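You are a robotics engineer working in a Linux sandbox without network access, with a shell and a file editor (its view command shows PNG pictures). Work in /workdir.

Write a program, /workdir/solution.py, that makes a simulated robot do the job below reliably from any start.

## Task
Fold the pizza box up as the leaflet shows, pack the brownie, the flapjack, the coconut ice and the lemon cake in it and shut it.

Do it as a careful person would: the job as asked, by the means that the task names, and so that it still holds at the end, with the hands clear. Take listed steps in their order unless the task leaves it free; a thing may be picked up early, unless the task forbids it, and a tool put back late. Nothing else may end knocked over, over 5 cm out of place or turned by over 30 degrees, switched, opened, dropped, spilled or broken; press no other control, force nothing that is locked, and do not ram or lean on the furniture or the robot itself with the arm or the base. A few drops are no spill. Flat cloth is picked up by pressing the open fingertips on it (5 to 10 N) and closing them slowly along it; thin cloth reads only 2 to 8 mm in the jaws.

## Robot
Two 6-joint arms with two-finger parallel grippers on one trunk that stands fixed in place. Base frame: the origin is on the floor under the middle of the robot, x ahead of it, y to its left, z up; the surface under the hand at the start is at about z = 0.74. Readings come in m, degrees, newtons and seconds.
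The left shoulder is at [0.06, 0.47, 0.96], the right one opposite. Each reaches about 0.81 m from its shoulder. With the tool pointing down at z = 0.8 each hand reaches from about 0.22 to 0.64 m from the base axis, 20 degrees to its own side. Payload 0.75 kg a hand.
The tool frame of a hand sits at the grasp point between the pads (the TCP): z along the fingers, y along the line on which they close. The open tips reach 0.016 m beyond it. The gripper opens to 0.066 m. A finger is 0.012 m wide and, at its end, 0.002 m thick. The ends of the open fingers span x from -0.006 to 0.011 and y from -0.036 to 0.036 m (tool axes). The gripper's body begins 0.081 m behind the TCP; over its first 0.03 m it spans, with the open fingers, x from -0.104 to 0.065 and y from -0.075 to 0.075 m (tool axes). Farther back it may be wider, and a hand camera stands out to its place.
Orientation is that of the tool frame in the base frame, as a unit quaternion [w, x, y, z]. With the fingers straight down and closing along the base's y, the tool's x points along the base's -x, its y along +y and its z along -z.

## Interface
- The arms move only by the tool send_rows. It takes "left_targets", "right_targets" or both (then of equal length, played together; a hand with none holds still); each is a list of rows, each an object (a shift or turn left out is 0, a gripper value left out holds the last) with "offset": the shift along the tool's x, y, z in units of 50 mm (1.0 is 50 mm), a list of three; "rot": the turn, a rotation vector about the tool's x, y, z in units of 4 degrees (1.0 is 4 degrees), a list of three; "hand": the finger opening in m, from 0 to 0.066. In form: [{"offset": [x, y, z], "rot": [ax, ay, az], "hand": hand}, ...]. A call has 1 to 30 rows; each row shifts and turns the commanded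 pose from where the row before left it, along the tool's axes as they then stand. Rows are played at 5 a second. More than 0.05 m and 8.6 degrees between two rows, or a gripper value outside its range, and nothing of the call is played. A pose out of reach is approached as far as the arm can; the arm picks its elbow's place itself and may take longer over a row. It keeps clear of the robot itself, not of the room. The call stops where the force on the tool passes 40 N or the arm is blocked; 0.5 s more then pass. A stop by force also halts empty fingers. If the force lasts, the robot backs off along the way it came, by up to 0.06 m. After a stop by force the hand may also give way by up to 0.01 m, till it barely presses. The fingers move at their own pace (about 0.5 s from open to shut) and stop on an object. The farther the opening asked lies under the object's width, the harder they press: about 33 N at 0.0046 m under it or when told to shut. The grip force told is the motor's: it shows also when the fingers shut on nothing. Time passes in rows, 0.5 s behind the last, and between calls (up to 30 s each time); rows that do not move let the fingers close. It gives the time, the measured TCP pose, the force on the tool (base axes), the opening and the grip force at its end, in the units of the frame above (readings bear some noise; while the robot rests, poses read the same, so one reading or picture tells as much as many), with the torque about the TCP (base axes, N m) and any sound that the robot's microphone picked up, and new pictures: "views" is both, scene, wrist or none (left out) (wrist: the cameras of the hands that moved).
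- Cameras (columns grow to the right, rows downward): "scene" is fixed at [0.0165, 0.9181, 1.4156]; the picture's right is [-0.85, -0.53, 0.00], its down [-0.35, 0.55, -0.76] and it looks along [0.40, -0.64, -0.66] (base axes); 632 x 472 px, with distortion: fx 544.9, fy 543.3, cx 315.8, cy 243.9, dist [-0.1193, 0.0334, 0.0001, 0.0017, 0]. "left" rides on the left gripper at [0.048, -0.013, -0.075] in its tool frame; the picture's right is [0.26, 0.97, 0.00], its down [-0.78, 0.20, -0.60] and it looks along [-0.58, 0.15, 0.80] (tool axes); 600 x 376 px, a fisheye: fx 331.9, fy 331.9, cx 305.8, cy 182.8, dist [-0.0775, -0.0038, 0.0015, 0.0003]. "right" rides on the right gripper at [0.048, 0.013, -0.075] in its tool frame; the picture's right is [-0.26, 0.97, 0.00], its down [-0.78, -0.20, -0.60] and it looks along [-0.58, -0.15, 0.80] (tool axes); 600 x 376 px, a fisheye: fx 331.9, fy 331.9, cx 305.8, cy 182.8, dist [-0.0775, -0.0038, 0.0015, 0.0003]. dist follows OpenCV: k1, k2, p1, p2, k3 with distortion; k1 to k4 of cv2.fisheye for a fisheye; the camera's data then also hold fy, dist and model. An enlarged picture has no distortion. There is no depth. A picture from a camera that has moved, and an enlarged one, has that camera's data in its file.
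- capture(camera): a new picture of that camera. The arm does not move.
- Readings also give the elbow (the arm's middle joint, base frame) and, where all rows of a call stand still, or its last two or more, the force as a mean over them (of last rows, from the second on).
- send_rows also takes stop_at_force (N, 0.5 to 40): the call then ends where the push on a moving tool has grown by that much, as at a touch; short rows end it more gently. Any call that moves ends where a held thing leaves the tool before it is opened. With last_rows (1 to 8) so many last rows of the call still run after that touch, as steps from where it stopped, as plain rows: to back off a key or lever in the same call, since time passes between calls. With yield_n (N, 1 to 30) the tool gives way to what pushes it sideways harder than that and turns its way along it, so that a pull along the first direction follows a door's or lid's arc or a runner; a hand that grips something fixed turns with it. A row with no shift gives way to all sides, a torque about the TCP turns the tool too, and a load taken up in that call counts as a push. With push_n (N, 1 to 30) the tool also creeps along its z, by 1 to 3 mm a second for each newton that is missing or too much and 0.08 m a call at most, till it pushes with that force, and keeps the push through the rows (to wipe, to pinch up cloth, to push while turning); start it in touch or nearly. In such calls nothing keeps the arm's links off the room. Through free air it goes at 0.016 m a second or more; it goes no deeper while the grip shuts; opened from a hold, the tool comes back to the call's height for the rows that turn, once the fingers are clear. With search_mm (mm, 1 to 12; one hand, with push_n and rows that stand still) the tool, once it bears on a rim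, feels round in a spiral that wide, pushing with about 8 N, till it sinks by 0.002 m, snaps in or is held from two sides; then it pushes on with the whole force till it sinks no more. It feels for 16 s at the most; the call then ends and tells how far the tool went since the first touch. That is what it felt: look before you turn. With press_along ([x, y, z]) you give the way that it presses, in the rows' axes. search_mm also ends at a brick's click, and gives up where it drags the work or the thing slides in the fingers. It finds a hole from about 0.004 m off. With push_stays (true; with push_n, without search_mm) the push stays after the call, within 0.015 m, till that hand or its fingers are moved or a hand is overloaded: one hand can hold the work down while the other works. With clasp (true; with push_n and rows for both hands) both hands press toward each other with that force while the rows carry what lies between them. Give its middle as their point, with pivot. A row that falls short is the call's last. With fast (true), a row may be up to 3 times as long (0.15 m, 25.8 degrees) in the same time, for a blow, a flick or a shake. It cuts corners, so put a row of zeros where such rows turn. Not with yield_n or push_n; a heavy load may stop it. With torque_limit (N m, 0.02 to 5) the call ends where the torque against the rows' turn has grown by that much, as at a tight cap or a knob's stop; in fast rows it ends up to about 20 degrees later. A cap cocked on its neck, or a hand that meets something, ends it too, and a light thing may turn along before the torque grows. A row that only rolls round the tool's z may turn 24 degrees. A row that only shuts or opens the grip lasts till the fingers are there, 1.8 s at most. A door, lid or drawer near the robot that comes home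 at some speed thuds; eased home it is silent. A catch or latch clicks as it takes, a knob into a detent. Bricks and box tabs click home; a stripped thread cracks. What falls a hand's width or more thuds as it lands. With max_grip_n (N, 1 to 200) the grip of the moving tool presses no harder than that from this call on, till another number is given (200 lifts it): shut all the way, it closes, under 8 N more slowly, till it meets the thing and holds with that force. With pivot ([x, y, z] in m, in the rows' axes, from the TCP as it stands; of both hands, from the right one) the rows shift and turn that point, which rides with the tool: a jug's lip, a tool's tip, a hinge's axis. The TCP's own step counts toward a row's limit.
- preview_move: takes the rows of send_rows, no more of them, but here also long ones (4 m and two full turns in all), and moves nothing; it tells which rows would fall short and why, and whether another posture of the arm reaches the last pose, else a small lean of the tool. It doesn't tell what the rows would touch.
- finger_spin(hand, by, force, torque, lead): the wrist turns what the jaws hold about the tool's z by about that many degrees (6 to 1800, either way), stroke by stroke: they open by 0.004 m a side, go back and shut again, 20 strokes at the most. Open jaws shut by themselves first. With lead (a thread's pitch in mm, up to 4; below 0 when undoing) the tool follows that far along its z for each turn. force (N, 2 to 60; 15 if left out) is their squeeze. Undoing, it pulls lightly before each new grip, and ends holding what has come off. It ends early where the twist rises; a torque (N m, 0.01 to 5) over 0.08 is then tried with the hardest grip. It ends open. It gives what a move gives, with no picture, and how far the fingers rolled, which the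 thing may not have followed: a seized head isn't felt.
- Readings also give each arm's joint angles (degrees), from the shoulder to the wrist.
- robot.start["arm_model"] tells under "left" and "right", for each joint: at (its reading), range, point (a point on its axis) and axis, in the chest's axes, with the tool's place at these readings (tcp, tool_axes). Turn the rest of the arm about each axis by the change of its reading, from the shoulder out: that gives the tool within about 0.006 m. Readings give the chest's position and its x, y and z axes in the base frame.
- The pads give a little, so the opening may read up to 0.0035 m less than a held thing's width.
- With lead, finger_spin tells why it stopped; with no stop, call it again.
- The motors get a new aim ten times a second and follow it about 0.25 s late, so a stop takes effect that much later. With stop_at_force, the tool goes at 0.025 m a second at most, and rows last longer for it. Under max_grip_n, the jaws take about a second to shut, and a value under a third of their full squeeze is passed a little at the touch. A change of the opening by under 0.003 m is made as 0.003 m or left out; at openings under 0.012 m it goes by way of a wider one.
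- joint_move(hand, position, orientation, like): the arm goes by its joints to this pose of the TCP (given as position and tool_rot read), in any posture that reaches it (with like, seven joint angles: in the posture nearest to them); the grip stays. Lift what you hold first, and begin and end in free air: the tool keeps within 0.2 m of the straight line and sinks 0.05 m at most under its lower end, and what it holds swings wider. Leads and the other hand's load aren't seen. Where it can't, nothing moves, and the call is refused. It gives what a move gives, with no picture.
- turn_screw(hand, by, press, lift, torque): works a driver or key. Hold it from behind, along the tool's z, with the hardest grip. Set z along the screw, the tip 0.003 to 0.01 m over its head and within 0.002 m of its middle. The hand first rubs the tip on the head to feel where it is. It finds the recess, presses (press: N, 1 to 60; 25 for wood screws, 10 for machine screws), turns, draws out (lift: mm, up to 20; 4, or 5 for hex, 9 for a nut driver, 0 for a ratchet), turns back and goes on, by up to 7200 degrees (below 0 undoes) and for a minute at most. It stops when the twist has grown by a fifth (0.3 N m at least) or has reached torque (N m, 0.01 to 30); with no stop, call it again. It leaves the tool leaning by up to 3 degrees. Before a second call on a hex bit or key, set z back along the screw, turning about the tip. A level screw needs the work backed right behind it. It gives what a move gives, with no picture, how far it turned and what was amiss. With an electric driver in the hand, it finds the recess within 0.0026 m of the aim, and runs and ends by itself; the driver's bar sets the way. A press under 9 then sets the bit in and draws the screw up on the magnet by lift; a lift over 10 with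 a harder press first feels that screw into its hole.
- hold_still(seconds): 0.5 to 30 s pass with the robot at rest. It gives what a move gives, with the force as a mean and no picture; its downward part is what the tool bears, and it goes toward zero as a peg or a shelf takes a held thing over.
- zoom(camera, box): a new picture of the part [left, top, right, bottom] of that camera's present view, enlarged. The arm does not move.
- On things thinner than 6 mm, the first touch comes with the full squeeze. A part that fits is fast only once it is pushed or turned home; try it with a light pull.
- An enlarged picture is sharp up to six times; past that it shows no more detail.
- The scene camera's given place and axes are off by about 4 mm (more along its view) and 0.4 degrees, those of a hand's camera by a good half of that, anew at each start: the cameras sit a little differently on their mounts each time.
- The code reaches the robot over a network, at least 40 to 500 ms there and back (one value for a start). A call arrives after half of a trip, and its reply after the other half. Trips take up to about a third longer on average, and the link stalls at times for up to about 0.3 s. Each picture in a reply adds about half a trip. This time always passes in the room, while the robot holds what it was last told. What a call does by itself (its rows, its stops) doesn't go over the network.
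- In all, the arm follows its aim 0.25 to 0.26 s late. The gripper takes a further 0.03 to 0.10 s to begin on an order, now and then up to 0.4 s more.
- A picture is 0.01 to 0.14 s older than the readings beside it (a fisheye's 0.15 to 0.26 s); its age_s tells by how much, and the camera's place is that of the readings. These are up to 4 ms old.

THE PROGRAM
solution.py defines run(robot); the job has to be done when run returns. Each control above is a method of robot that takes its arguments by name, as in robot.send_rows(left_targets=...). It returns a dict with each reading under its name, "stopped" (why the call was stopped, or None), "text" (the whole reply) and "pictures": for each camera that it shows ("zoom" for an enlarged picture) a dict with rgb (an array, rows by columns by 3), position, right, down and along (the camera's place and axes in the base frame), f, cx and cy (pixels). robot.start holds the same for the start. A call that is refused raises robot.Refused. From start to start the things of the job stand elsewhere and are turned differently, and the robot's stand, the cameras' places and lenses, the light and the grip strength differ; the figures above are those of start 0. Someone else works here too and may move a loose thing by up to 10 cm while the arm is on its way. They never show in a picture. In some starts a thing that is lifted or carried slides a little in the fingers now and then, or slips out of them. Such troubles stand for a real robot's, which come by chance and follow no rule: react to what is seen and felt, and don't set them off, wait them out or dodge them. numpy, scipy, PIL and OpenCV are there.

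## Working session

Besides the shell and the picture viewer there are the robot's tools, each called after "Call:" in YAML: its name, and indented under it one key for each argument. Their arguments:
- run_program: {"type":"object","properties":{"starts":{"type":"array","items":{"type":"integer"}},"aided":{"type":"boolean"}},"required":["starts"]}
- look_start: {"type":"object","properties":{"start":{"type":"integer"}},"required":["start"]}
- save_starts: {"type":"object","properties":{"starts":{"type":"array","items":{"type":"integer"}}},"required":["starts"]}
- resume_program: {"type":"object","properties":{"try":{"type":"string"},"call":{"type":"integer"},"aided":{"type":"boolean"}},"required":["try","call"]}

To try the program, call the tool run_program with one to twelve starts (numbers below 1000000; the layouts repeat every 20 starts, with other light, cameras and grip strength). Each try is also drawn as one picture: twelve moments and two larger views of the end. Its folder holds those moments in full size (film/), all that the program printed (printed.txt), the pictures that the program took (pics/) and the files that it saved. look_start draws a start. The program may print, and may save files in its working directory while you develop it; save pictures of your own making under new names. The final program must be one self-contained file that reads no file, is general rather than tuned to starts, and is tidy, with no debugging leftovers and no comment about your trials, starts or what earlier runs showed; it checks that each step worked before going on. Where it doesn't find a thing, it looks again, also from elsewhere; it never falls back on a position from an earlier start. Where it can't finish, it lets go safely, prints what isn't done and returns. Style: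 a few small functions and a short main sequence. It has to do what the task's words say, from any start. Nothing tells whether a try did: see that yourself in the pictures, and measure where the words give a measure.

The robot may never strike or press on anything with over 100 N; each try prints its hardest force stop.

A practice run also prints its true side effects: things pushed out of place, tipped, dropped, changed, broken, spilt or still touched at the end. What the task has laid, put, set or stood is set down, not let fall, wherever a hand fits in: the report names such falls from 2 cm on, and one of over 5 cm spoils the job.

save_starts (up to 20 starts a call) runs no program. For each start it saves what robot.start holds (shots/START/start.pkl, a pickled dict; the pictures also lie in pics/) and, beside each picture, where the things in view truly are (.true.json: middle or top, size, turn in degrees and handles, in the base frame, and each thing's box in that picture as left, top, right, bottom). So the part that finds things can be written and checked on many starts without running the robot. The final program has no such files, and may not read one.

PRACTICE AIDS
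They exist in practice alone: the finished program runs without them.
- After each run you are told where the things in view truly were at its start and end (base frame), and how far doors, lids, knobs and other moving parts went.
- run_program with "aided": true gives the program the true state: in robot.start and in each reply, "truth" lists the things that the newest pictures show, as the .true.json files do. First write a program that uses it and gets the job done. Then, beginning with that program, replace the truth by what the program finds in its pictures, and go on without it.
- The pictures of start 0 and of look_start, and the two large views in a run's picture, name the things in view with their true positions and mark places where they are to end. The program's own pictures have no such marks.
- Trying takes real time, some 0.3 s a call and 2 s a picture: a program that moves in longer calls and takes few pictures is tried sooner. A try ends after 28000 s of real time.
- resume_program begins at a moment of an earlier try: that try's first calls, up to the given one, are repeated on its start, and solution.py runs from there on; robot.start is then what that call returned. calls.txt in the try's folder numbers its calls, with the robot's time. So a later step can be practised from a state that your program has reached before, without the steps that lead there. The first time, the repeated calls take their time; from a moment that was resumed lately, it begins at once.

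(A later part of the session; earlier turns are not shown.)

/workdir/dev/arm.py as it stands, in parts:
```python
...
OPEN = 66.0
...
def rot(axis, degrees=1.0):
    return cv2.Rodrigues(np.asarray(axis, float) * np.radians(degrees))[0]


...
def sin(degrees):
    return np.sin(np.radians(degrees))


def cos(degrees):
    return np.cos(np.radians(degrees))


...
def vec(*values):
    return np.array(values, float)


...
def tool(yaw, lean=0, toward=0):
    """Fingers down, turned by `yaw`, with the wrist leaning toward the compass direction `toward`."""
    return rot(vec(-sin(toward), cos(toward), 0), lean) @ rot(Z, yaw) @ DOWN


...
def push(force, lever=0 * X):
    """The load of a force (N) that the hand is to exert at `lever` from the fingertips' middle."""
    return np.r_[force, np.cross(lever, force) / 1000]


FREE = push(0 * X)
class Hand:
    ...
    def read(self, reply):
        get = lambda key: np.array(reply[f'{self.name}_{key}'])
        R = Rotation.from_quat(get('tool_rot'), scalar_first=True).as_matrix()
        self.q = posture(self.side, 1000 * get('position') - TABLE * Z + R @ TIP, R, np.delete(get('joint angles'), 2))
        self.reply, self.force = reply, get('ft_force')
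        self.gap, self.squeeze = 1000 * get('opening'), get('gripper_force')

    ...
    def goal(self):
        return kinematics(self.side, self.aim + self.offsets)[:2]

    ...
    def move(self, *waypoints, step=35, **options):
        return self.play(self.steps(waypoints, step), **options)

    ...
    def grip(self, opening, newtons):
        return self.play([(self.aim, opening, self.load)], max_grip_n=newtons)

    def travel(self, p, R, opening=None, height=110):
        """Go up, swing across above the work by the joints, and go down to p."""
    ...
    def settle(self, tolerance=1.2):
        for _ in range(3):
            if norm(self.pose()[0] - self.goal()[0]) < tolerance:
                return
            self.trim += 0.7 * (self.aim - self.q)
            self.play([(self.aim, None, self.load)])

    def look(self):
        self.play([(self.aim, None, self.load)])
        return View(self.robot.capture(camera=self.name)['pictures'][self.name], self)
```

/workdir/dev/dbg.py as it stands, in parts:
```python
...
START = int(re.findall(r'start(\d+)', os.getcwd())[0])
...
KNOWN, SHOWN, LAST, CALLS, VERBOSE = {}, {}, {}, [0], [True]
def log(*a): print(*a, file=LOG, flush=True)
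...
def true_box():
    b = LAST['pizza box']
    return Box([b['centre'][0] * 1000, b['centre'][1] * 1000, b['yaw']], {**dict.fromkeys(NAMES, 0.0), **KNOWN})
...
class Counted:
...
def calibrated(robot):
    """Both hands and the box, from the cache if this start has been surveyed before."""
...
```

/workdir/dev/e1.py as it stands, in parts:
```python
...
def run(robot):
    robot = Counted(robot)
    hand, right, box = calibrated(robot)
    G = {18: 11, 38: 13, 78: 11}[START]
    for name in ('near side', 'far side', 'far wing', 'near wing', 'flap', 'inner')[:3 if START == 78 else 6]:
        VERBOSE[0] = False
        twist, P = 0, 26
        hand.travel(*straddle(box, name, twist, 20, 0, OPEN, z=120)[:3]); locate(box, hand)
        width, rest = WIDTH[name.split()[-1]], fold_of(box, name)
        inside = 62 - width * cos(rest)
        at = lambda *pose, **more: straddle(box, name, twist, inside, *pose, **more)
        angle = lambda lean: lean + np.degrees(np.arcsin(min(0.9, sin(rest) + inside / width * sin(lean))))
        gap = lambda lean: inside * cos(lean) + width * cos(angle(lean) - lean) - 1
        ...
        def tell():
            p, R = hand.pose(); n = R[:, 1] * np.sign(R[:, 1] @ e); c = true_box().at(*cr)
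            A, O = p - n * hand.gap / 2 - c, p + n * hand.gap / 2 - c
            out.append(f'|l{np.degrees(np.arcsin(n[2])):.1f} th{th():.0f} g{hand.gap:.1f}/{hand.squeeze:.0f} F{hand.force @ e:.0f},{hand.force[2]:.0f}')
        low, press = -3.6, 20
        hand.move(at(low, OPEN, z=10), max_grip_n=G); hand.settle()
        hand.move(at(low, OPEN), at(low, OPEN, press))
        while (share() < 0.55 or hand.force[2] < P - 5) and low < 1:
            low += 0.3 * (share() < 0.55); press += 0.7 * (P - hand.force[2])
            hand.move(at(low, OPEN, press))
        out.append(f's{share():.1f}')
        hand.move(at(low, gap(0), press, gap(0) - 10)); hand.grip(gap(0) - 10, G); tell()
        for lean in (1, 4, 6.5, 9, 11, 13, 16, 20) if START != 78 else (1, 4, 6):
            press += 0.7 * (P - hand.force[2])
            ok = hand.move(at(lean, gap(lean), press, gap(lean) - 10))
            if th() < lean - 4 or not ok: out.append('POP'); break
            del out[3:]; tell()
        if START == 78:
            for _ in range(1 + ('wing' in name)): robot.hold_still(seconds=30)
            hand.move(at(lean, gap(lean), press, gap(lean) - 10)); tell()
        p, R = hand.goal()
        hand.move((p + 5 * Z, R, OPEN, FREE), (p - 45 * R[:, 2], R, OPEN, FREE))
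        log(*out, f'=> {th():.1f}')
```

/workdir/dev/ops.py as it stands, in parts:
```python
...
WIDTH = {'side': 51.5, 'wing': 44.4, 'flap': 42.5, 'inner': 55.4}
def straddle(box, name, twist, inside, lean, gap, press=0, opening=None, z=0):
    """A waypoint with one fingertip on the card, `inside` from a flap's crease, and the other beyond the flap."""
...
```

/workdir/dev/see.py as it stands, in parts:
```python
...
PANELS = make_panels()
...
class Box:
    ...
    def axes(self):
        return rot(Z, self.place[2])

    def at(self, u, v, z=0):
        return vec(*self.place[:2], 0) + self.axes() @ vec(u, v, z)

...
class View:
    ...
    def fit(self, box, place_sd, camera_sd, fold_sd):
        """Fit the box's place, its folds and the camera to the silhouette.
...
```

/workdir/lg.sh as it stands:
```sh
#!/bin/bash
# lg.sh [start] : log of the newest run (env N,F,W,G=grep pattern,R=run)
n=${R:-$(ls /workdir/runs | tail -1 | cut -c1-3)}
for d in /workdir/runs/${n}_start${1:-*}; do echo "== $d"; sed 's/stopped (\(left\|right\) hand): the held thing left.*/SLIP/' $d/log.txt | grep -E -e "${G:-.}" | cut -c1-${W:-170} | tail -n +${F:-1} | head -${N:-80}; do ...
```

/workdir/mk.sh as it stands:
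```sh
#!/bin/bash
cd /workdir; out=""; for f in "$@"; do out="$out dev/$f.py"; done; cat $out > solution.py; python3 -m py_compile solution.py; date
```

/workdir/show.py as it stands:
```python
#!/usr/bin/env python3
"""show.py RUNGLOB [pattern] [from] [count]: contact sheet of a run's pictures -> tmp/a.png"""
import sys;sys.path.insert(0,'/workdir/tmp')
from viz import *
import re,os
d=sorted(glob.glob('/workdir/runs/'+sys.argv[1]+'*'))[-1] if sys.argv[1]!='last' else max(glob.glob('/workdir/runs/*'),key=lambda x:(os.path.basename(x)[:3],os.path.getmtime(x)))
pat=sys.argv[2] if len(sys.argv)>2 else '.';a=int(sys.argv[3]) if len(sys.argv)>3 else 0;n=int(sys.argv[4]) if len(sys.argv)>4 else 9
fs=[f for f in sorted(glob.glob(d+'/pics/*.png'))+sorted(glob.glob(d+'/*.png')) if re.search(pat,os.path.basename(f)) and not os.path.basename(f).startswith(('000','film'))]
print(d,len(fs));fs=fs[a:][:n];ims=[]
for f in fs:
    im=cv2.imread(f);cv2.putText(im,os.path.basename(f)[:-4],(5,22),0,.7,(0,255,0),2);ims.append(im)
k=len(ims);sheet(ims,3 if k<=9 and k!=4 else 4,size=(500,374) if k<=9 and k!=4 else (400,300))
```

Call:
run_program:
  starts: [18,38,78]
  aided: true

```text
start 18: the program ran to its end; ended at 112 s after 108 calls; force stops 2, the hardest at 47 N; side effects: none; picture: runs/027_start18/film.png
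truly, at the start (base frame, m): pizza box middle [0.392, 0.191, 0.741], turned 3.0 degrees; brownie middle [0.499, -0.299, 0.759], turned -117.0 degrees; pizza box inside top [0.392, 0.192, 0.743], turned 3.0 degrees; flapjack middle [0.537, -0.222, 0.759], turned -115.0 degrees; coconut ice middle [0.409, -0.255, 0.759], turned -113.0 degrees; lemon cake middle [0.448, -0.178, 0.759], turned -116.0 degrees; pizza box left front ear middle [0.285, 0.068, 0.741], turned to -0.0 degrees (shut 90.0, open 0.0); square cake slab middle [0.473, -0.238, 0.744], turned -116.0 degrees; pizza box front wall middle [0.397, 0.074, 0.741], turned to -0.0 degrees (shut 90.0, open 0.0); pizza box wall top middle [0.398, 0.045, 0.741], turned to -0.0 degrees (shut 90.0, open 0.0); pizza box left side middle [0.28, 0.186, 0.741], turned to 0.0 degrees (shut 90.0, open 0.0); pizza box inner wall middle [0.399, 0.016, 0.741], turned to 0.0 degrees (shut 90.0, open 0.0); pizza box right front ear middle [0.509, 0.078, 0.741], turned to -0.0 degrees (shut 90.0, open 0.0); pizza box left back ear middle [0.275, 0.302, 0.741], turned to 0.0 degrees (shut 90.0, open 0.0); pizza box right side middle [0.504, 0.196, 0.741], turned to 0.0 degrees (shut 90.0, open 0.0); pizza box back wall middle [0.386, 0.308, 0.741], turned to -0.0 degrees (shut 90.0, open 0.0)
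truly, at the end (base frame, m): pizza box middle [0.39, 0.197, 0.742], turned 2.0 degrees; brownie middle [0.499, -0.299, 0.759], turned -117.0 degrees; pizza box inside top [0.39, 0.199, 0.743], turned 2.0 degrees; flapjack middle [0.537, -0.222, 0.759], turned -115.0 degrees; coconut ice middle [0.409, -0.255, 0.759], turned -113.0 degrees; lemon cake middle [0.448, -0.178, 0.759], turned -116.0 degrees; pizza box wall top middle [0.394, 0.051, 0.742], turned to 1.0 degrees (shut 90.0, open 0.0); pizza box inner wall middle [0.395, 0.023, 0.742], turned to -0.8 degrees (shut 90.0, open 0.0); pizza box front wall middle [0.393, 0.08, 0.742], turned to -0.0 degrees (shut 90.0, open 0.0); pizza box right front ear middle [0.505, 0.083, 0.742], turned to 0.1 degrees (shut 90.0, open 0.0); pizza box left front ear middle [0.281, 0.077, 0.742], turned to 0.1 degrees (shut 90.0, open 0.0); pizza box right side middle [0.502, 0.2, 0.742], turned to 0.2 degrees (shut 90.0, open 0.0); pizza box left side middle [0.278, 0.194, 0.742], turned to 0.4 degrees (shut 90.0, open 0.0); pizza box back wall middle [0.387, 0.314, 0.741], turned to -0.0 degrees (shut 90.0, open 0.0); pizza box right back ear middle [0.499, 0.317, 0.742], turned to 0.2 degrees (shut 90.0, open 0.0); pizza box left back ear middle [0.275, 0.311, 0.742], turned to 0.2 degrees (shut 90.0, open 0.0)
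truly, parts that move: pizza box left front ear turns from 90 (shut) to 0 (open) degrees: -0 at the start, -0 to 0.1 on the way, 0.1 at the end; pizza box front wall turns from 90 (shut) to 0 (open) degrees: -0 at the start, -0.2 to 0.1 on the way, -0 at the end; pizza box wall top turns from 90 (shut) to 0 (open) degrees: -0 at the start, -0 to 11.5 on the way, 1 at the end; pizza box left side turns from 90 (shut) to 0 (open) degrees: 0 at the start, 0 to 12.7 on the way, 0.4 at the end; pizza box inner wall turns from 90 (shut) to 0 (open) degrees: 0 at the start, -0.8 to 11.8 on the way, -0.8 at the end; pizza box right front ear turns from 90 (shut) to 0 (open) degrees: -0 at the start, -0 to 0.1 on the way, 0.1 at the end; pizza box left back ear turns from 90 (shut) to 0 (open) degrees: 0 at the start, 0 to 0.4 on the way, 0.2 at the end; pizza box right side turns from 90 (shut) to 0 (open) degrees: 0 at the start, 0 to 10.5 on the way, 0.2 at the end

start 38: the program ran to its end; ended at 102 s after 105 calls; force stops 0; side effects: none; picture: runs/027_start38/film.png
truly, at the start (base frame, m): pizza box middle [0.392, 0.191, 0.741], turned 3.0 degrees; brownie middle [0.499, -0.299, 0.759], turned -117.0 degrees; pizza box inside top [0.392, 0.192, 0.743], turned 3.0 degrees; flapjack middle [0.537, -0.222, 0.759], turned -115.0 degrees; coconut ice middle [0.409, -0.255, 0.759], turned -113.0 degrees; lemon cake middle [0.448, -0.178, 0.759], turned -116.0 degrees; pizza box front wall middle [0.397, 0.074, 0.741], turned to -0.0 degrees (shut 90.0, open 0.0); pizza box left front ear middle [0.285, 0.068, 0.741], turned to -0.0 degrees (shut 90.0, open 0.0); pizza box wall top middle [0.398, 0.045, 0.741], turned to -0.0 degrees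 (shut 90.0, open 0.0); pizza box inner wall middle [0.399, 0.016, 0.741], turned to 0.0 degrees (shut 90.0, open 0.0); pizza box left side middle [0.28, 0.186, 0.741], turned to 0.0 degrees (shut 90.0, open 0.0); pizza box right front ear middle [0.509, 0.078, 0.741], turned to -0.0 degrees (shut 90.0, open 0.0); pizza box right side middle [0.504, 0.196, 0.741], turned to 0.0 degrees (shut 90.0, open 0.0); pizza box back wall middle [0.386, 0.308, 0.741], turned to -0.0 degrees (shut 90.0, open 0.0); pizza box left back ear middle [0.275, 0.302, 0.741], turned to 0.0 degrees (shut 90.0, open 0.0); square cake slab middle [0.473, -0.238, 0.744], turned -116.0 degrees
truly, at the end (base frame, m): pizza box middle [0.389, 0.196, 0.742], turned 2.0 degrees; brownie middle [0.499, -0.299, 0.759], turned -117.0 degrees; pizza box inside top [0.389, 0.198, 0.743], turned 2.0 degrees; flapjack middle [0.537, -0.222, 0.759], turned -115.0 degrees; coconut ice middle [0.409, -0.255, 0.759], turned -113.0 degrees; lemon cake middle [0.448, -0.178, 0.759], turned -116.0 degrees; pizza box wall top middle [0.394, 0.05, 0.742], turned to 0.8 degrees (shut 90.0, open 0.0); pizza box inner wall middle [0.395, 0.022, 0.742], turned to -0.4 degrees (shut 90.0, open 0.0); pizza box front wall middle [0.393, 0.079, 0.742], turned to -0.0 degrees (shut 90.0, open 0.0); pizza box right front ear middle [0.505, 0.082, 0.742], turned to 0.2 degrees (shut 90.0, open 0.0); pizza box left front ear middle [0.281, 0.075, 0.742], turned to 0.0 degrees (shut 90.0, open 0.0); pizza box right side middle [0.501, 0.2, 0.742], turned to 0.3 degrees (shut 90.0, open 0.0); pizza box left side middle [0.277, 0.192, 0.742], turned to 0.3 degrees (shut 90.0, open 0.0); pizza box back wall middle [0.385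, 0.313, 0.742], turned to -0.0 degrees (shut 90.0, open 0.0); square cake slab middle [0.473, -0.238, 0.744], turned -116.0 degrees; pizza box right back ear middle [0.497, 0.316, 0.742], turned to 0.3 degrees (shut 90.0, open 0.0)
truly, parts that move: pizza box front wall turns from 90 (shut) to 0 (open) degrees: -0 at the start, -0.2 to 0.2 on the way, -0 at the end; pizza box left front ear turns from 90 (shut) to 0 (open) degrees: -0 at the start, -0 to 0.1 on the way, 0 at the end; pizza box wall top turns from 90 (shut) to 0 (open) degrees: -0 at the start, -0 to 11.1 on the way, 0.8 at the end; pizza box inner wall turns from 90 (shut) to 0 (open) degrees: 0 at the start, -0.4 to 11.6 on the way, -0.4 at the end; pizza box left side turns from 90 (shut) to 0 (open) degrees: 0 at the start, 0 to 12.5 on the way, 0.3 at the end; pizza box right front ear turns from 90 (shut) to 0 (open) degrees: -0 at the start, -0 to 0.3 on the way, 0.2 at the end; pizza box right side turns from 90 (shut) to 0 (open) degrees: 0 at the start, 0 to 10.8 on the way, 0.3 at the end; pizza box back wall turns from 90 (shut) to 0 (open) degrees: -0 at the start, -0.3 to 0.1 on the way, -0 at the end

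start 78: the program ran to its end; ended at 176 s after 58 calls; force stops 0; side effects: none; picture: runs/027_start78/film.png
truly, at the start (base frame, m): pizza box middle [0.392, 0.191, 0.741], turned 3.0 degrees; brownie middle [0.499, -0.299, 0.759], turned -117.0 degrees; pizza box inside top [0.392, 0.192, 0.743], turned 3.0 degrees; flapjack middle [0.537, -0.222, 0.759], turned -115.0 degrees; coconut ice middle [0.409, -0.255, 0.759], turned -113.0 degrees; lemon cake middle [0.448, -0.178, 0.759], turned -116.0 degrees; square cake slab middle [0.473, -0.238, 0.744], turned -116.0 degrees; pizza box left front ear middle [0.285, 0.068, 0.741], turned to -0.0 degrees (shut 90.0, open 0.0); pizza box wall top middle [0.398, 0.045, 0.741], turned to -0.0 degrees (shut 90.0, open 0.0); pizza box inner wall middle [0.399, 0.016, 0.741], turned to 0.0 degrees (shut 90.0, open 0.0); pizza box front wall middle [0.397, 0.074, 0.741], turned to -0.0 degrees (shut 90.0, open 0.0); pizza box left side middle [0.28, 0.186, 0.741], turned to 0.0 degrees (shut 90.0, open 0.0); pizza box right front ear middle [0.509, 0.078, 0.741], turned to -0.0 degrees (shut 90.0, open 0.0); pizza box left back ear middle [0.275, 0.302, 0.741], turned to 0.0 degrees (shut 90.0, open 0.0); pizza box right side middle [0.504, 0.196, 0.741], turned to 0.0 degrees (shut 90.0, open 0.0); pizza box back wall middle [0.386, 0.308, 0.741], turned to -0.0 degrees (shut 90.0, open 0.0)
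truly, at the end (base frame, m): pizza box middle [0.389, 0.186, 0.742], turned 2.0 degrees; brownie middle [0.499, -0.299, 0.759], turned -117.0 degrees; pizza box inside top [0.389, 0.188, 0.743], turned 2.0 degrees; flapjack middle [0.537, -0.222, 0.759], turned -115.0 degrees; coconut ice middle [0.409, -0.255, 0.759], turned -113.0 degrees; lemon cake middle [0.448, -0.178, 0.759], turned -116.0 degrees; pizza box right lid wing middle [0.48, 0.423, 0.742], turned to 0.1 degrees (shut 90.0, open 0.0); pizza box lid middle [0.379, 0.415, 0.741], turned to 0.1 degrees (shut 90.0, open 0.0); pizza box right back ear middle [0.496, 0.308, 0.742], turned to 0.2 degrees (shut 90.0, open 0.0); pizza box lid flap middle [0.374, 0.523, 0.742], turned to 0.2 degrees (shut 90.0, open 0.0); pizza box back wall middle [0.384, 0.303, 0.742], turned to -0.1 degrees (shut 90.0, open 0.0); pizza box left lid wing middle [0.277, 0.414, 0.742], turned to 0.3 degrees (shut 90.0, open 0.0); pizza box left back ear middle [0.272, 0.298, 0.742], turned to 0.1 degrees (shut 90.0, open 0.0); pizza box right side middle [0.501, 0.191, 0.742], turned to 0.1 degrees (shut 90.0, open 0.0); pizza box left side middle [0.277, 0.181, 0.742], turned to 0.1 degrees (shut 90.0, open 0.0); square cake slab middle [0.473, -0.238, 0.744], turned -116.0 degrees
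truly, parts that move: pizza box left front ear turns from 90 (shut) to 0 (open) degrees: -0 at the start, -0 to -0 on the way, 0 at the end; pizza box wall top turns from 90 (shut) to 0 (open) degrees: -0 at the start, -0 to -0 on the way, -0 at the end; pizza box inner wall turns from 90 (shut) to 0 (open) degrees: 0 at the start, 0 to 0 on the way, -0 at the end; pizza box front wall turns from 90 (shut) to 0 (open) degrees: -0 at the start, -0 to 0.2 on the way, 0.2 at the end; pizza box left side turns from 90 (shut) to 0 (open) degrees: 0 at the start, 0 to 10.5 on the way, 0.1 at the end; pizza box right front ear turns from 90 (shut) to 0 (open) degrees: -0 at the start, -0 to 0.1 on the way, 0.1 at the end; pizza box left back ear turns from 90 (shut) to 0 (open) degrees: 0 at the start, 0 to 0.1 on the way, 0.1 at the end; pizza box right side turns from 90 (shut) to 0 (open) degrees: 0 at the start, 0 to 10.3 on the way, 0.1 at the end
```

```bash
cd /workdir && W=220 G='=>' ./lg.sh
```

```text
== /workdir/runs/027_start18
near side s0.7 |l-2.5 th0 g60.2/10 F4,29 |l8.8 th13 g59.5/9 F5,23 POP => 0.2
far side s1.1 |l-1.6 th1 g58.4/10 F2,16 |l7.1 th10 g57.7/10 F2,26 POP => 0.2
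far wing s1.1 |l-2.0 th1 g60.5/10 F6,20 |l19.2 th31 g58.1/10 F14,25 => 9.7
near wing s1.1 |l-2.3 th0 g59.2/10 F5,22 |l6.6 th13 g58.4/9 F2,21 POP => 0.6
flap s1.0 |l-1.9 th1 g58.4/11 F-2,21 |l5.0 th10 g57.7/10 F-2,20 POP => 0.3
inner s1.1 |l-1.6 th1 g61.2/10 F7,23 |l17.2 th23 g59.8/10 F12,28 => 0.2
== /workdir/runs/027_start38
near side s1.0 |l-2.4 th0 g58.5/11 F4,26 |l9.2 th12 g57.8/13 F6,26 POP => 0.4
far side s0.9 |l-1.8 th0 g57.2/13 F2,15 |l7.5 th11 g56.6/12 F4,26 POP => 0.3
far wing s1.0 |l-1.7 th1 g59.7/12 F3,20 |l7.0 th13 g59.0/12 F5,24 POP => 0.4
near wing s1.1 |l-2.1 th0 g56.4/13 F4,24 |l6.9 th12 g56.0/11 F2,20 POP => 0.5
flap s1.0 |l-1.6 th1 g57.4/12 F-0,26 |l4.9 th9 g56.8/11 F1,16 POP => 0.3
inner s1.1 |l-1.9 th2 g57.4/13 F1,22 |l17.8 th23 g56.2/11 F11,26 => 0.4
== /workdir/runs/027_start78
near side s0.6 |l-2.3 th0 g59.8/9 F7,24 |l6.2 th10 g59.5/9 F7,26 |l6.4 th10 g59.2/9 F6,23 => 0.1
far side s1.1 |l-1.5 th0 g58.0/9 F1,18 |l6.7 th10 g57.7/9 F5,26 |l7.1 th10 g57.0/8 F3,22 => 0.2
far wing s1.0 |l-2.2 th0 g59.5/9 F1,22 |l6.2 th12 g58.9/9 F6,27 |l6.4 th12 g58.3/10 F5,24 => 0.1
```

```bash
cd /workdir && python3 - <<'EOF'
s=open('dev/e1.py').read()
s=s.replace("('near side', 'far side', 'far wing', 'near wing', 'flap', 'inner')[:3 if START == 78 else 6]:","('far side',):")
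s=s.replace("for lean in (1, 4, 6.5, 9, 11, 13, 16, 20) if START != 78 else (1, 4, 6):","shot = lambda: robot.zoom(camera='left', box=[335, 125, 405, 195])\n        shot()\n        for lean in (1, 4, 6.5, 8, 9, 10, 11, 12):")
s=s.replace("            del out[3:]; tell()","            tell(); shot(); out.append(f's{share():.2f} {th():.1f}\\n')")
s=s.replace("        hand.move(at(low, gap(0), press, gap(0) - 10));","        robot.zoom(camera='left', box=[335, 125, 405, 195])\n        hand.move(at(low, gap(0), press, gap(0) - 10));")
s=s.replace("press, gap(lean) - 10))","press, gap(0) - 10))")
open('dev/e1.py','w').write(s)
EOF
./mk.sh arm see cal ops dbg e1
```

```text
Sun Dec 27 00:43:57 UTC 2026
```

Call:
run_program:
  starts: [18]
  aided: true

```text
start 18: the program ran to its end; ended at 21 s after 25 calls; force stops 0; side effects: none; picture: runs/028_start18/film.png
truly, at the start (base frame, m): pizza box middle [0.392, 0.191, 0.741], turned 3.0 degrees; brownie middle [0.499, -0.299, 0.759], turned -117.0 degrees; pizza box inside top [0.392, 0.192, 0.743], turned 3.0 degrees; flapjack middle [0.537, -0.222, 0.759], turned -115.0 degrees; coconut ice middle [0.409, -0.255, 0.759], turned -113.0 degrees; lemon cake middle [0.448, -0.178, 0.759], turned -116.0 degrees; pizza box left front ear middle [0.285, 0.068, 0.741], turned to -0.0 degrees (shut 90.0, open 0.0); square cake slab middle [0.473, -0.238, 0.744], turned -116.0 degrees; pizza box front wall middle [0.397, 0.074, 0.741], turned to -0.0 degrees (shut 90.0, open 0.0); pizza box wall top middle [0.398, 0.045, 0.741], turned to -0.0 degrees (shut 90.0, open 0.0); pizza box left side middle [0.28, 0.186, 0.741], turned to 0.0 degrees (shut 90.0, open 0.0); pizza box inner wall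 middle [0.399, 0.016, 0.741], turned to 0.0 degrees (shut 90.0, open 0.0); pizza box right front ear middle [0.509, 0.078, 0.741], turned to -0.0 degrees (shut 90.0, open 0.0); pizza box left back ear middle [0.275, 0.302, 0.741], turned to 0.0 degrees (shut 90.0, open 0.0); pizza box right side middle [0.504, 0.196, 0.741], turned to 0.0 degrees (shut 90.0, open 0.0); pizza box back wall middle [0.386, 0.308, 0.741], turned to -0.0 degrees (shut 90.0, open 0.0)
truly, at the end (base frame, m): pizza box middle [0.388, 0.191, 0.741], turned 3.0 degrees; brownie middle [0.499, -0.299, 0.759], turned -117.0 degrees; pizza box inside top [0.387, 0.193, 0.743], turned 3.0 degrees; flapjack middle [0.537, -0.222, 0.759], turned -115.0 degrees; coconut ice middle [0.409, -0.255, 0.759], turned -113.0 degrees; lemon cake middle [0.448, -0.178, 0.759], turned -116.0 degrees; pizza box right side middle [0.5, 0.196, 0.742], turned to 0.2 degrees (shut 90.0, open 0.0); pizza box right front ear middle [0.505, 0.079, 0.742], turned to 0.1 degrees (shut 90.0, open 0.0); pizza box right back ear middle [0.494, 0.313, 0.742], turned to 0.1 degrees (shut 90.0, open 0.0); pizza box front wall middle [0.393, 0.074, 0.742], turned to 0.1 degrees (shut 90.0, open 0.0); pizza box back wall middle [0.382, 0.309, 0.741], turned to 0.0 degrees (shut 90.0, open 0.0); pizza box wall top middle [0.394, 0.045, 0.742], turned to -0.0 degrees (shut 90.0, open 0.0); pizza box inner wall middle [0.395, 0.017, 0.742], turned to -0.0 degrees (shut 90.0, open 0.0); pizza box left side middle [0.275, 0.186, 0.741], turned to -0.0 degrees (shut 90.0, open 0.0); pizza box right lid wing middle [0.479, 0.428, 0.742], turned to 0.0 degrees (shut 90.0, open 0.0); pizza box left front ear middle [0.281, 0.069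, 0.742], turned to 0.0 degrees (shut 90.0, open 0.0)
truly, parts that move: pizza box left front ear turns from 90 (shut) to 0 (open) degrees: -0 at the start, -0 to -0 on the way, 0 at the end; pizza box front wall turns from 90 (shut) to 0 (open) degrees: -0 at the start, -0 to 0.1 on the way, 0.1 at the end; pizza box wall top turns from 90 (shut) to 0 (open) degrees: -0 at the start, -0 to -0 on the way, -0 at the end; pizza box left side turns from 90 (shut) to 0 (open) degrees: 0 at the start, 0 to 0 on the way, -0 at the end; pizza box inner wall turns from 90 (shut) to 0 (open) degrees: 0 at the start, 0 to 0 on the way, -0 at the end; pizza box right front ear turns from 90 (shut) to 0 (open) degrees: -0 at the start, -0 to 0.1 on the way, 0.1 at the end; pizza box left back ear turns from 90 (shut) to 0 (open) degrees: 0 at the start, 0 to 0 on the way, 0 at the end; pizza box right side turns from 90 (shut) to 0 (open) degrees: 0 at the start, 0 to 11.8 on the way, 0.2 at the end
```

```bash
cd /workdir && W=220 ./lg.sh; ./show.py last zoom 0 12
```

```text
== /workdir/runs/028_start18
far side s1.1 |l-1.9 th0 g58.8/10 F-1,17 |l1.9 th5 g58.8/9 F-1,21 s1.14 4.9
 |l4.6 th8 g58.4/8 F2,23 s1.14 8.1
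 |l6.7 th10 g58.4/10 F3,25 s1.18 10.3
 |l8.3 th12 g58.4/10 F4,24 s1.18 11.8
 POP => 0.2
/workdir/runs/028_start18 6
```

View /workdir/tmp/a.png

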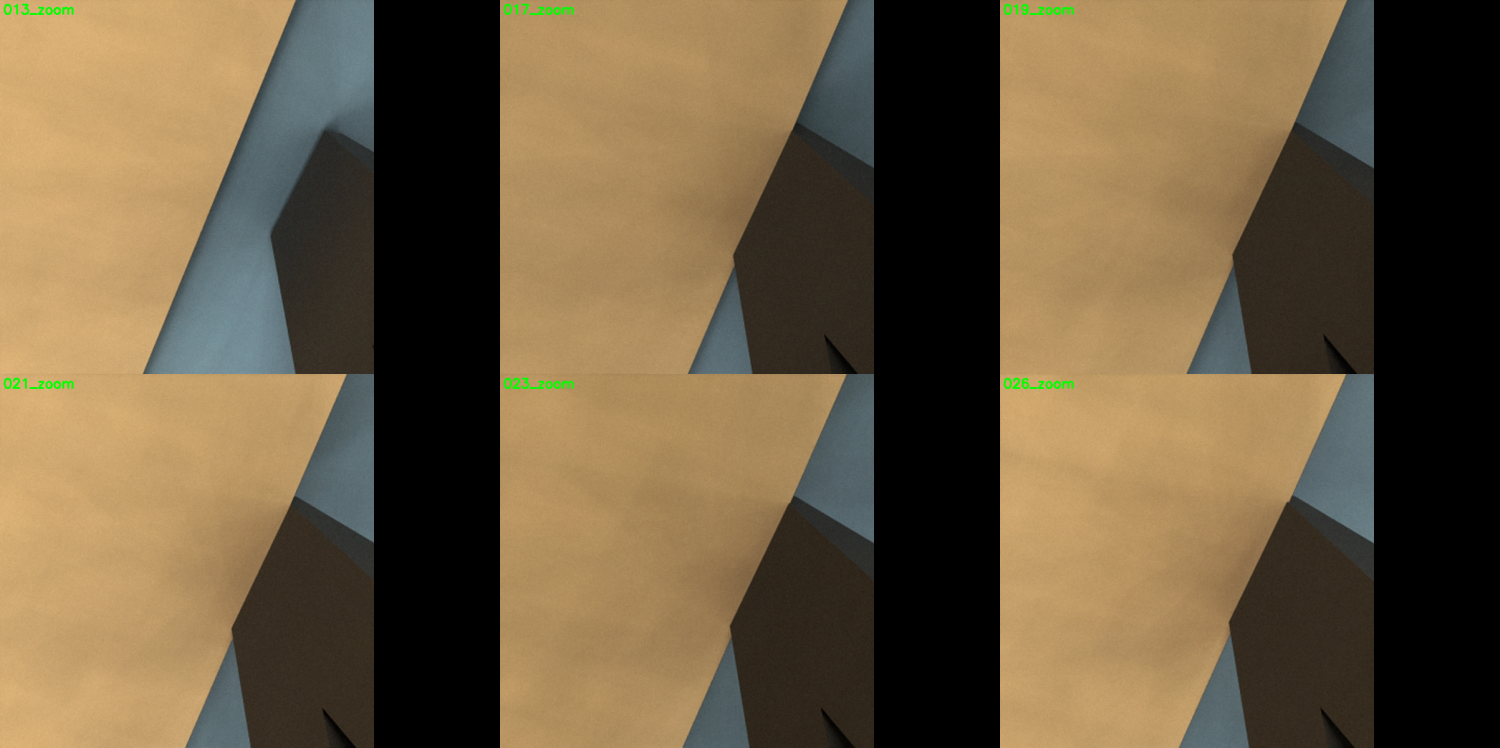

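```bash
cd /workdir
cat > dev/e1.py <<'EOF'
PRESS, GRIP, DRAG = 19, 11, 0
def locate(box, hand):
    view = hand.look()
    box.folds.update(KNOWN)
    seen, nudge, cov, support = view.fit(box, (8, 3), (0.5, 0.15), {})
    t = true_box().place
    box.place = seen.place if support > 40 and abs(seen.place - t).max() < 5 else t
def trial(hand, box, name, skew=0, tw0=0, tw1=0, G=11, P=22, drag=0, load=0.55):
    hand.travel(*straddle(box, name, 0, 20, 0, OPEN, z=70)[:3], height=70); box.place[:2] = true_box().place[:2]
    width = WIDTH[name.split()[-1]]
    inside = (62.5 - 6 * abs(sin(skew))) * cos(skew) - width
    _, cr, out, _ = PANELS[name]
    e = box.axes() @ vec(cos(out), sin(out), 0)
    def at(lean, gap, press=0, opening=None, z=0, tw=0):
        R = tool(box.place[2] - (90 if out % 180 == 0 else 0) + skew)
        n = R[:, 1] * np.sign(R[:, 1] @ e)
        L = rot(np.cross(e, Z), lean)
        R, n = L @ rot(n, tw0 + tw) @ R, L @ n
        return box.at(*cr, 3 + z + 6 * abs(sin(tw0 + tw))) - inside * e + n * gap / 2, R, gap if opening is None else opening, push(-press * (Z + drag * e), -n * gap / 2)
    angle = lambda lean: lean + np.degrees(np.arcsin(inside / width * sin(lean)))
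    gap = lambda lean: 61.5 - (inside + width - inside * cos(lean) - width * cos(angle(lean) - lean))
    share = lambda: 0.5 + (1000 * np.array(hand.reply['left_moment']) @ np.cross(Z, e) + 16 * hand.force @ e) / (hand.gap * max(hand.force[2], 5))
    low, press = -3.8, P - 4
    hand.move(at(low, OPEN, z=10), max_grip_n=G); hand.settle()
    hand.move(at(low, OPEN), at(low, OPEN, press))
    while (share() < load or hand.force[2] < P - 5) and low < 1 and press < 45:
        low += 0.3 * (share() < load); press += 0.7 * (P - hand.force[2])
        hand.move(at(low, OPEN, press))
    s = share()
    hand.move(at(low, gap(0), press, 48)); hand.grip(48, G); g = hand.gap; last = 0
    for lean, tw in ((2, 0), (3, tw1), (8, tw1), (11, tw1), (14, tw1), (19, tw1)):
        press += 0.7 * (P - hand.force[2])
        ok = hand.move(at(lean, gap(lean), press, 48, tw=tw))
        if KNOWN[name] < lean - 1 or not ok: break
        last, F = KNOWN[name], hand.force
    p, R = hand.goal()
    hand.move((p + 5 * Z, R, OPEN, FREE), (p - 45 * R[:, 2], R, OPEN, FREE))
    return f's{s:.1f} g{g:.0f} held {last:.0f} => {KNOWN[name]:.1f}'
def run(robot):
    robot = Counted(robot)
    hand, right, box = calibrated(robot)
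    VERBOSE[0] = False
    tests = [dict(skew=-2), dict(skew=3), dict(skew=8), dict(skew=-8), dict(skew=17), dict(skew=-17), dict(skew=2, tw1=12), dict(skew=2, tw1=-12), dict(tw0=8), dict(tw0=-8),
             dict(load=0.15, G=20), dict(drag=0.4), dict(G=22, P=30)]
    names = ['far side', 'far wing', 'flap', 'near side', 'near wing']
    if START == 38: tests, names = tests[::-1], ['far wing', 'far side', 'near side', 'flap', 'near wing']
    for test in tests:
        while names and KNOWN.get(names[0], 0) > 1: names.pop(0)
        if not names: break
        hand.travel(*straddle(box, names[0], 0, 20, 0, OPEN, z=120)[:3]); locate(box, hand)
        log(names[0], test, trial(hand, box, names[0], **test))
EOF
./mk.sh arm see cal ops dbg e1
```

```text
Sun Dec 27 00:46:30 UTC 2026
```

Call:
run_program:
  starts: [18,38]
  aided: true

```text
start 18: the program ran to its end; ended at 205 s after 212 calls; force stops 1, the hardest at 40 N; side effects: none; picture: runs/029_start18/film.png
truly, at the start (base frame, m): pizza box middle [0.392, 0.191, 0.741], turned 3.0 degrees; brownie middle [0.499, -0.299, 0.759], turned -117.0 degrees; pizza box inside top [0.392, 0.192, 0.743], turned 3.0 degrees; flapjack middle [0.537, -0.222, 0.759], turned -115.0 degrees; coconut ice middle [0.409, -0.255, 0.759], turned -113.0 degrees; lemon cake middle [0.448, -0.178, 0.759], turned -116.0 degrees; pizza box left front ear middle [0.285, 0.068, 0.741], turned to -0.0 degrees (shut 90.0, open 0.0); square cake slab middle [0.473, -0.238, 0.744], turned -116.0 degrees; pizza box front wall middle [0.397, 0.074, 0.741], turned to -0.0 degrees (shut 90.0, open 0.0); pizza box wall top middle [0.398, 0.045, 0.741], turned to -0.0 degrees (shut 90.0, open 0.0);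 pizza box left side middle [0.28, 0.186, 0.741], turned to 0.0 degrees (shut 90.0, open 0.0); pizza box inner wall middle [0.399, 0.016, 0.741], turned to 0.0 degrees (shut 90.0, open 0.0); pizza box right front ear middle [0.509, 0.078, 0.741], turned to -0.0 degrees (shut 90.0, open 0.0); pizza box left back ear middle [0.275, 0.302, 0.741], turned to 0.0 degrees (shut 90.0, open 0.0); pizza box right side middle [0.504, 0.196, 0.741], turned to 0.0 degrees (shut 90.0, open 0.0); pizza box back wall middle [0.386, 0.308, 0.741], turned to -0.0 degrees (shut 90.0, open 0.0)
truly, at the end (base frame, m): pizza box middle [0.355, 0.208, 0.742], turned 2.0 degrees; brownie middle [0.499, -0.299, 0.759], turned -117.0 degrees; pizza box inside top [0.355, 0.209, 0.743], turned 2.0 degrees; flapjack middle [0.537, -0.222, 0.759], turned -115.0 degrees; coconut ice middle [0.409, -0.255, 0.759], turned -113.0 degrees; lemon cake middle [0.448, -0.178, 0.759], turned -116.0 degrees; pizza box left side middle [0.243, 0.204, 0.742], turned to -0.2 degrees (shut 90.0, open 0.0); pizza box left back ear middle [0.239, 0.32, 0.742], turned to 1.1 degrees (shut 90.0, open 0.0); pizza box left front ear middle [0.247, 0.086, 0.742], turned to 0.7 degrees (shut 90.0, open 0.0); pizza box front wall middle [0.359, 0.09, 0.742], turned to 0.1 degrees (shut 90.0, open 0.0); pizza box back wall middle [0.351, 0.325, 0.742], turned to -0.0 degrees (shut 90.0, open 0.0); pizza box wall top middle [0.36, 0.062, 0.742], turned to -0.1 degrees (shut 90.0, open 0.0); pizza box inner wall middle [0.361, 0.033, 0.742], turned to -0.1 degrees (shut 90.0, open 0.0); pizza box right side middle [0.467, 0.211, 0.742], turned to 0.9 degrees (shut 90.0, open 0.0); pizza box left lid wing middle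 [0.245, 0.437, 0.742], turned to 0.2 degrees (shut 90.0, open 0.0); pizza box right front ear middle [0.471, 0.094, 0.742], turned to 0.4 degrees (shut 90.0, open 0.0)
truly, parts that move: pizza box left front ear turns from 90 (shut) to 0 (open) degrees: -0 at the start, -0 to 0.7 on the way, 0.7 at the end; pizza box front wall turns from 90 (shut) to 0 (open) degrees: -0 at the start, -0 to 0.3 on the way, 0.1 at the end; pizza box wall top turns from 90 (shut) to 0 (open) degrees: -0 at the start, -0.1 to -0 on the way, -0.1 at the end; pizza box left side turns from 90 (shut) to 0 (open) degrees: 0 at the start, -0.2 to 0.1 on the way, -0.2 at the end; pizza box inner wall turns from 90 (shut) to 0 (open) degrees: 0 at the start, -0.1 to 0 on the way, -0.1 at the end; pizza box right front ear turns from 90 (shut) to 0 (open) degrees: -0 at the start, -0 to 0.6 on the way, 0.4 at the end; pizza box left back ear turns from 90 (shut) to 0 (open) degrees: 0 at the start, 0 to 1.2 on the way, 1.1 at the end; pizza box right side turns from 90 (shut) to 0 (open) degrees: 0 at the start, 0 to 12.1 on the way, 0.9 at the end

start 38: the program ran to its end; ended at 212 s after 244 calls; force stops 0; side effects: none; picture: runs/029_start38/film.png
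truly, at the start (base frame, m): pizza box middle [0.392, 0.191, 0.741], turned 3.0 degrees; brownie middle [0.499, -0.299, 0.759], turned -117.0 degrees; pizza box inside top [0.392, 0.192, 0.743], turned 3.0 degrees; flapjack middle [0.537, -0.222, 0.759], turned -115.0 degrees; coconut ice middle [0.409, -0.255, 0.759], turned -113.0 degrees; lemon cake middle [0.448, -0.178, 0.759], turned -116.0 degrees; pizza box front wall middle [0.397, 0.074, 0.741], turned to -0.0 degrees (shut 90.0, open 0.0); pizza box left front ear middle [0.285, 0.068, 0.741], turned to -0.0 degrees (shut 90.0, open 0.0); pizza box wall top middle [0.398, 0.045, 0.741], turned to -0.0 degrees (shut 90.0, open 0.0); pizza box inner wall middle [0.399, 0.016, 0.741], turned to 0.0 degrees (shut 90.0, open 0.0); pizza box left side middle [0.28, 0.186, 0.741], turned to 0.0 degrees (shut 90.0, open 0.0); pizza box right front ear middle [0.509, 0.078, 0.741], turned to -0.0 degrees (shut 90.0, open 0.0); pizza box right side middle [0.504, 0.196, 0.741], turned to 0.0 degrees (shut 90.0, open 0.0); pizza box back wall middle [0.386, 0.308, 0.741], turned to -0.0 degrees (shut 90.0, open 0.0); pizza box left back ear middle [0.275, 0.302, 0.741], turned to 0.0 degrees (shut 90.0, open 0.0); square cake slab middle [0.473, -0.238, 0.744], turned -116.0 degrees
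truly, at the end (base frame, m): pizza box middle [0.342, 0.175, 0.741], turned 6.0 degrees; brownie middle [0.499, -0.299, 0.759], turned -117.0 degrees; pizza box inside top [0.342, 0.177, 0.743], turned 6.0 degrees; flapjack middle [0.537, -0.222, 0.759], turned -115.0 degrees; coconut ice middle [0.409, -0.255, 0.759], turned -113.0 degrees; lemon cake middle [0.448, -0.178, 0.759], turned -116.0 degrees; pizza box left side middle [0.231, 0.164, 0.742], turned to 0.3 degrees (shut 90.0, open 0.0); pizza box left back ear middle [0.219, 0.28, 0.742], turned to 0.3 degrees (shut 90.0, open 0.0); pizza box left front ear middle [0.242, 0.047, 0.742], turned to 0.2 degrees (shut 90.0, open 0.0); pizza box back wall middle [0.331, 0.292, 0.741], turned to -0.0 degrees (shut 90.0, open 0.0); pizza box front wall middle [0.354, 0.059, 0.742], turned to 0.1 degrees (shut 90.0, open 0.0); pizza box wall top middle [0.357, 0.03, 0.742], turned to -0.0 degrees (shut 90.0, open 0.0); pizza box inner wall middle [0.359, 0.001, 0.742], turned to -0.0 degrees (shut 90.0, open 0.0); pizza box right side middle [0.454, 0.186, 0.742], turned to 1.6 degrees (shut 90.0, open 0.0); pizza box left lid wing middle [0.218, 0.397, 0.742], turned to 0.5 degrees (shut 90.0, open 0.0); pizza box right back ear middle [0.442, 0.302, 0.743], turned to 0.6 degrees (shut 90.0, open 0.0)
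truly, parts that move: pizza box front wall turns from 90 (shut) to 0 (open) degrees: -0 at the start, -0 to 0.4 on the way, 0.1 at the end; pizza box left front ear turns from 90 (shut) to 0 (open) degrees: -0 at the start, -0 to 0.3 on the way, 0.2 at the end; pizza box wall top turns from 90 (shut) to 0 (open) degrees: -0 at the start, -0 to -0 on the way, -0 at the end; pizza box inner wall turns from 90 (shut) to 0 (open) degrees: 0 at the start, 0 to 0 on the way, -0 at the end; pizza box left side turns from 90 (shut) to 0 (open) degrees: 0 at the start, 0 to 0.3 on the way, 0.3 at the end; pizza box right front ear turns from 90 (shut) to 0 (open) degrees: -0 at the start, -0 to 0.3 on the way, 0.3 at the end; pizza box right side turns from 90 (shut) to 0 (open) degrees: 0 at the start, 0 to 14.4 on the way, 1.6 at the end; pizza box back wall turns from 90 (shut) to 0 (open) degrees: -0 at the start, -0.2 to 0.2 on the way, -0 at the end
```

```bash
cd /workdir && G='=>' ./lg.sh
```

```text
== /workdir/runs/029_start18
far side {'skew': -2} s1.1 g58 held 12 => 0.2
far side {'skew': 3} s1.1 g58 held 12 => 0.2
far side {'skew': 8} s1.1 g60 held 7 => 0.1
far side {'skew': -8} s0.8 g59 held 8 => 0.4
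far side {'skew': 17} s1.1 g60 held 3 => 0.5
far side {'skew': -17} s1.0 g58 held 7 => 0.3
far side {'skew': 2, 'tw1': 12} s1.1 g60 held 6 => 1.1
far wing {'skew': 2, 'tw1': -12} s0.9 g62 held 7 => 1.2
flap {'tw0': 8} s0.6 g62 held 15 => 0.4
flap {'tw0': -8} s0.8 g63 held 8 => 1.3
near side {'load': 0.15, 'G': 20} s0.3 g48 held 0 => 0.0
near side {'drag': 0.4} s-0.1 g47 held 0 => -0.2
near side {'G': 22, 'P': 30} s0.4 g48 held 0 => -0.2
== /workdir/runs/029_start38
far wing {'G': 22, 'P': 30} s0.8 g61 held 30 => 8.8
far side {'drag': 0.4} s0.6 g62 held 14 => 0.5
far side {'load': 0.15, 'G': 20} s1.1 g50 held 8 => 0.6
far side {'tw0': -8} s1.0 g60 held 2 => 1.6
near side {'tw0': 8} s0.5 g48 held 0 => 0.3
near side {'skew': 2, 'tw1': -12} s0.5 g48 held 0 => 0.3
near side {'skew': 2, 'tw1': 12} s0.5 g48 held 0 => 0.3
near side {'skew': -17} s0.7 g48 held 0 => 0.3
near side {'skew': 17} s0.5 g48 held 0 => 0.3
near side {'skew': -8} s0.6 g48 held 0 => 0.3
near side {'skew': 8} s0.6 g48 held 0 => 0.3
near side {'skew': 3} s0.5 g48 held 0 => 0.3
near side {'skew': -2} s0.6 g48 held 0 => 0.3
```

```bash
cd /workdir && python3 - <<'EOF'
s=open('dev/e1.py').read()
a=s.index("    tests = [")
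s=s[:a]+'''    G = {18: 21, 38: 27}[START]
    for name in ['near side', 'near wing', 'far side', 'far wing', 'flap']:
        for test in (dict(G=G, P=29), dict(G=G, P=29, drag=0.3), dict(G=33, P=32)):
            hand.travel(*straddle(box, name, 0, 20, 0, OPEN, z=120)[:3]); locate(box, hand)
            log(name, test, trial(hand, box, name, **test))
            if KNOWN[name] > 2: break
'''
s=s.replace("press += 0.7 *","press += 0.5 *").replace("low, press = -3.8, P - 4","low, press = -3.8, P - 9").replace("hand.force[2] < P - 5","hand.force[2] < P - 3")
s=s.replace("hand.grip(48, G); g = hand.gap; last = 0","hand.grip(48, G); g = hand.gap; last = 0; F = hand.force; F0 = F; sq = hand.squeeze")
s=s.replace("held {last:.0f} =>","/{sq:.0f} F{F0 @ e:.0f},{F0[2]:.0f} F{F @ e:.0f},{F[2]:.0f} held {last:.0f} {\"\" if ok else hand.reply[\"stopped\"]} =>")
open('dev/e1.py','w').write(s)
EOF
./mk.sh arm see cal ops dbg e1
```

```text
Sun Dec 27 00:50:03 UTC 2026
```

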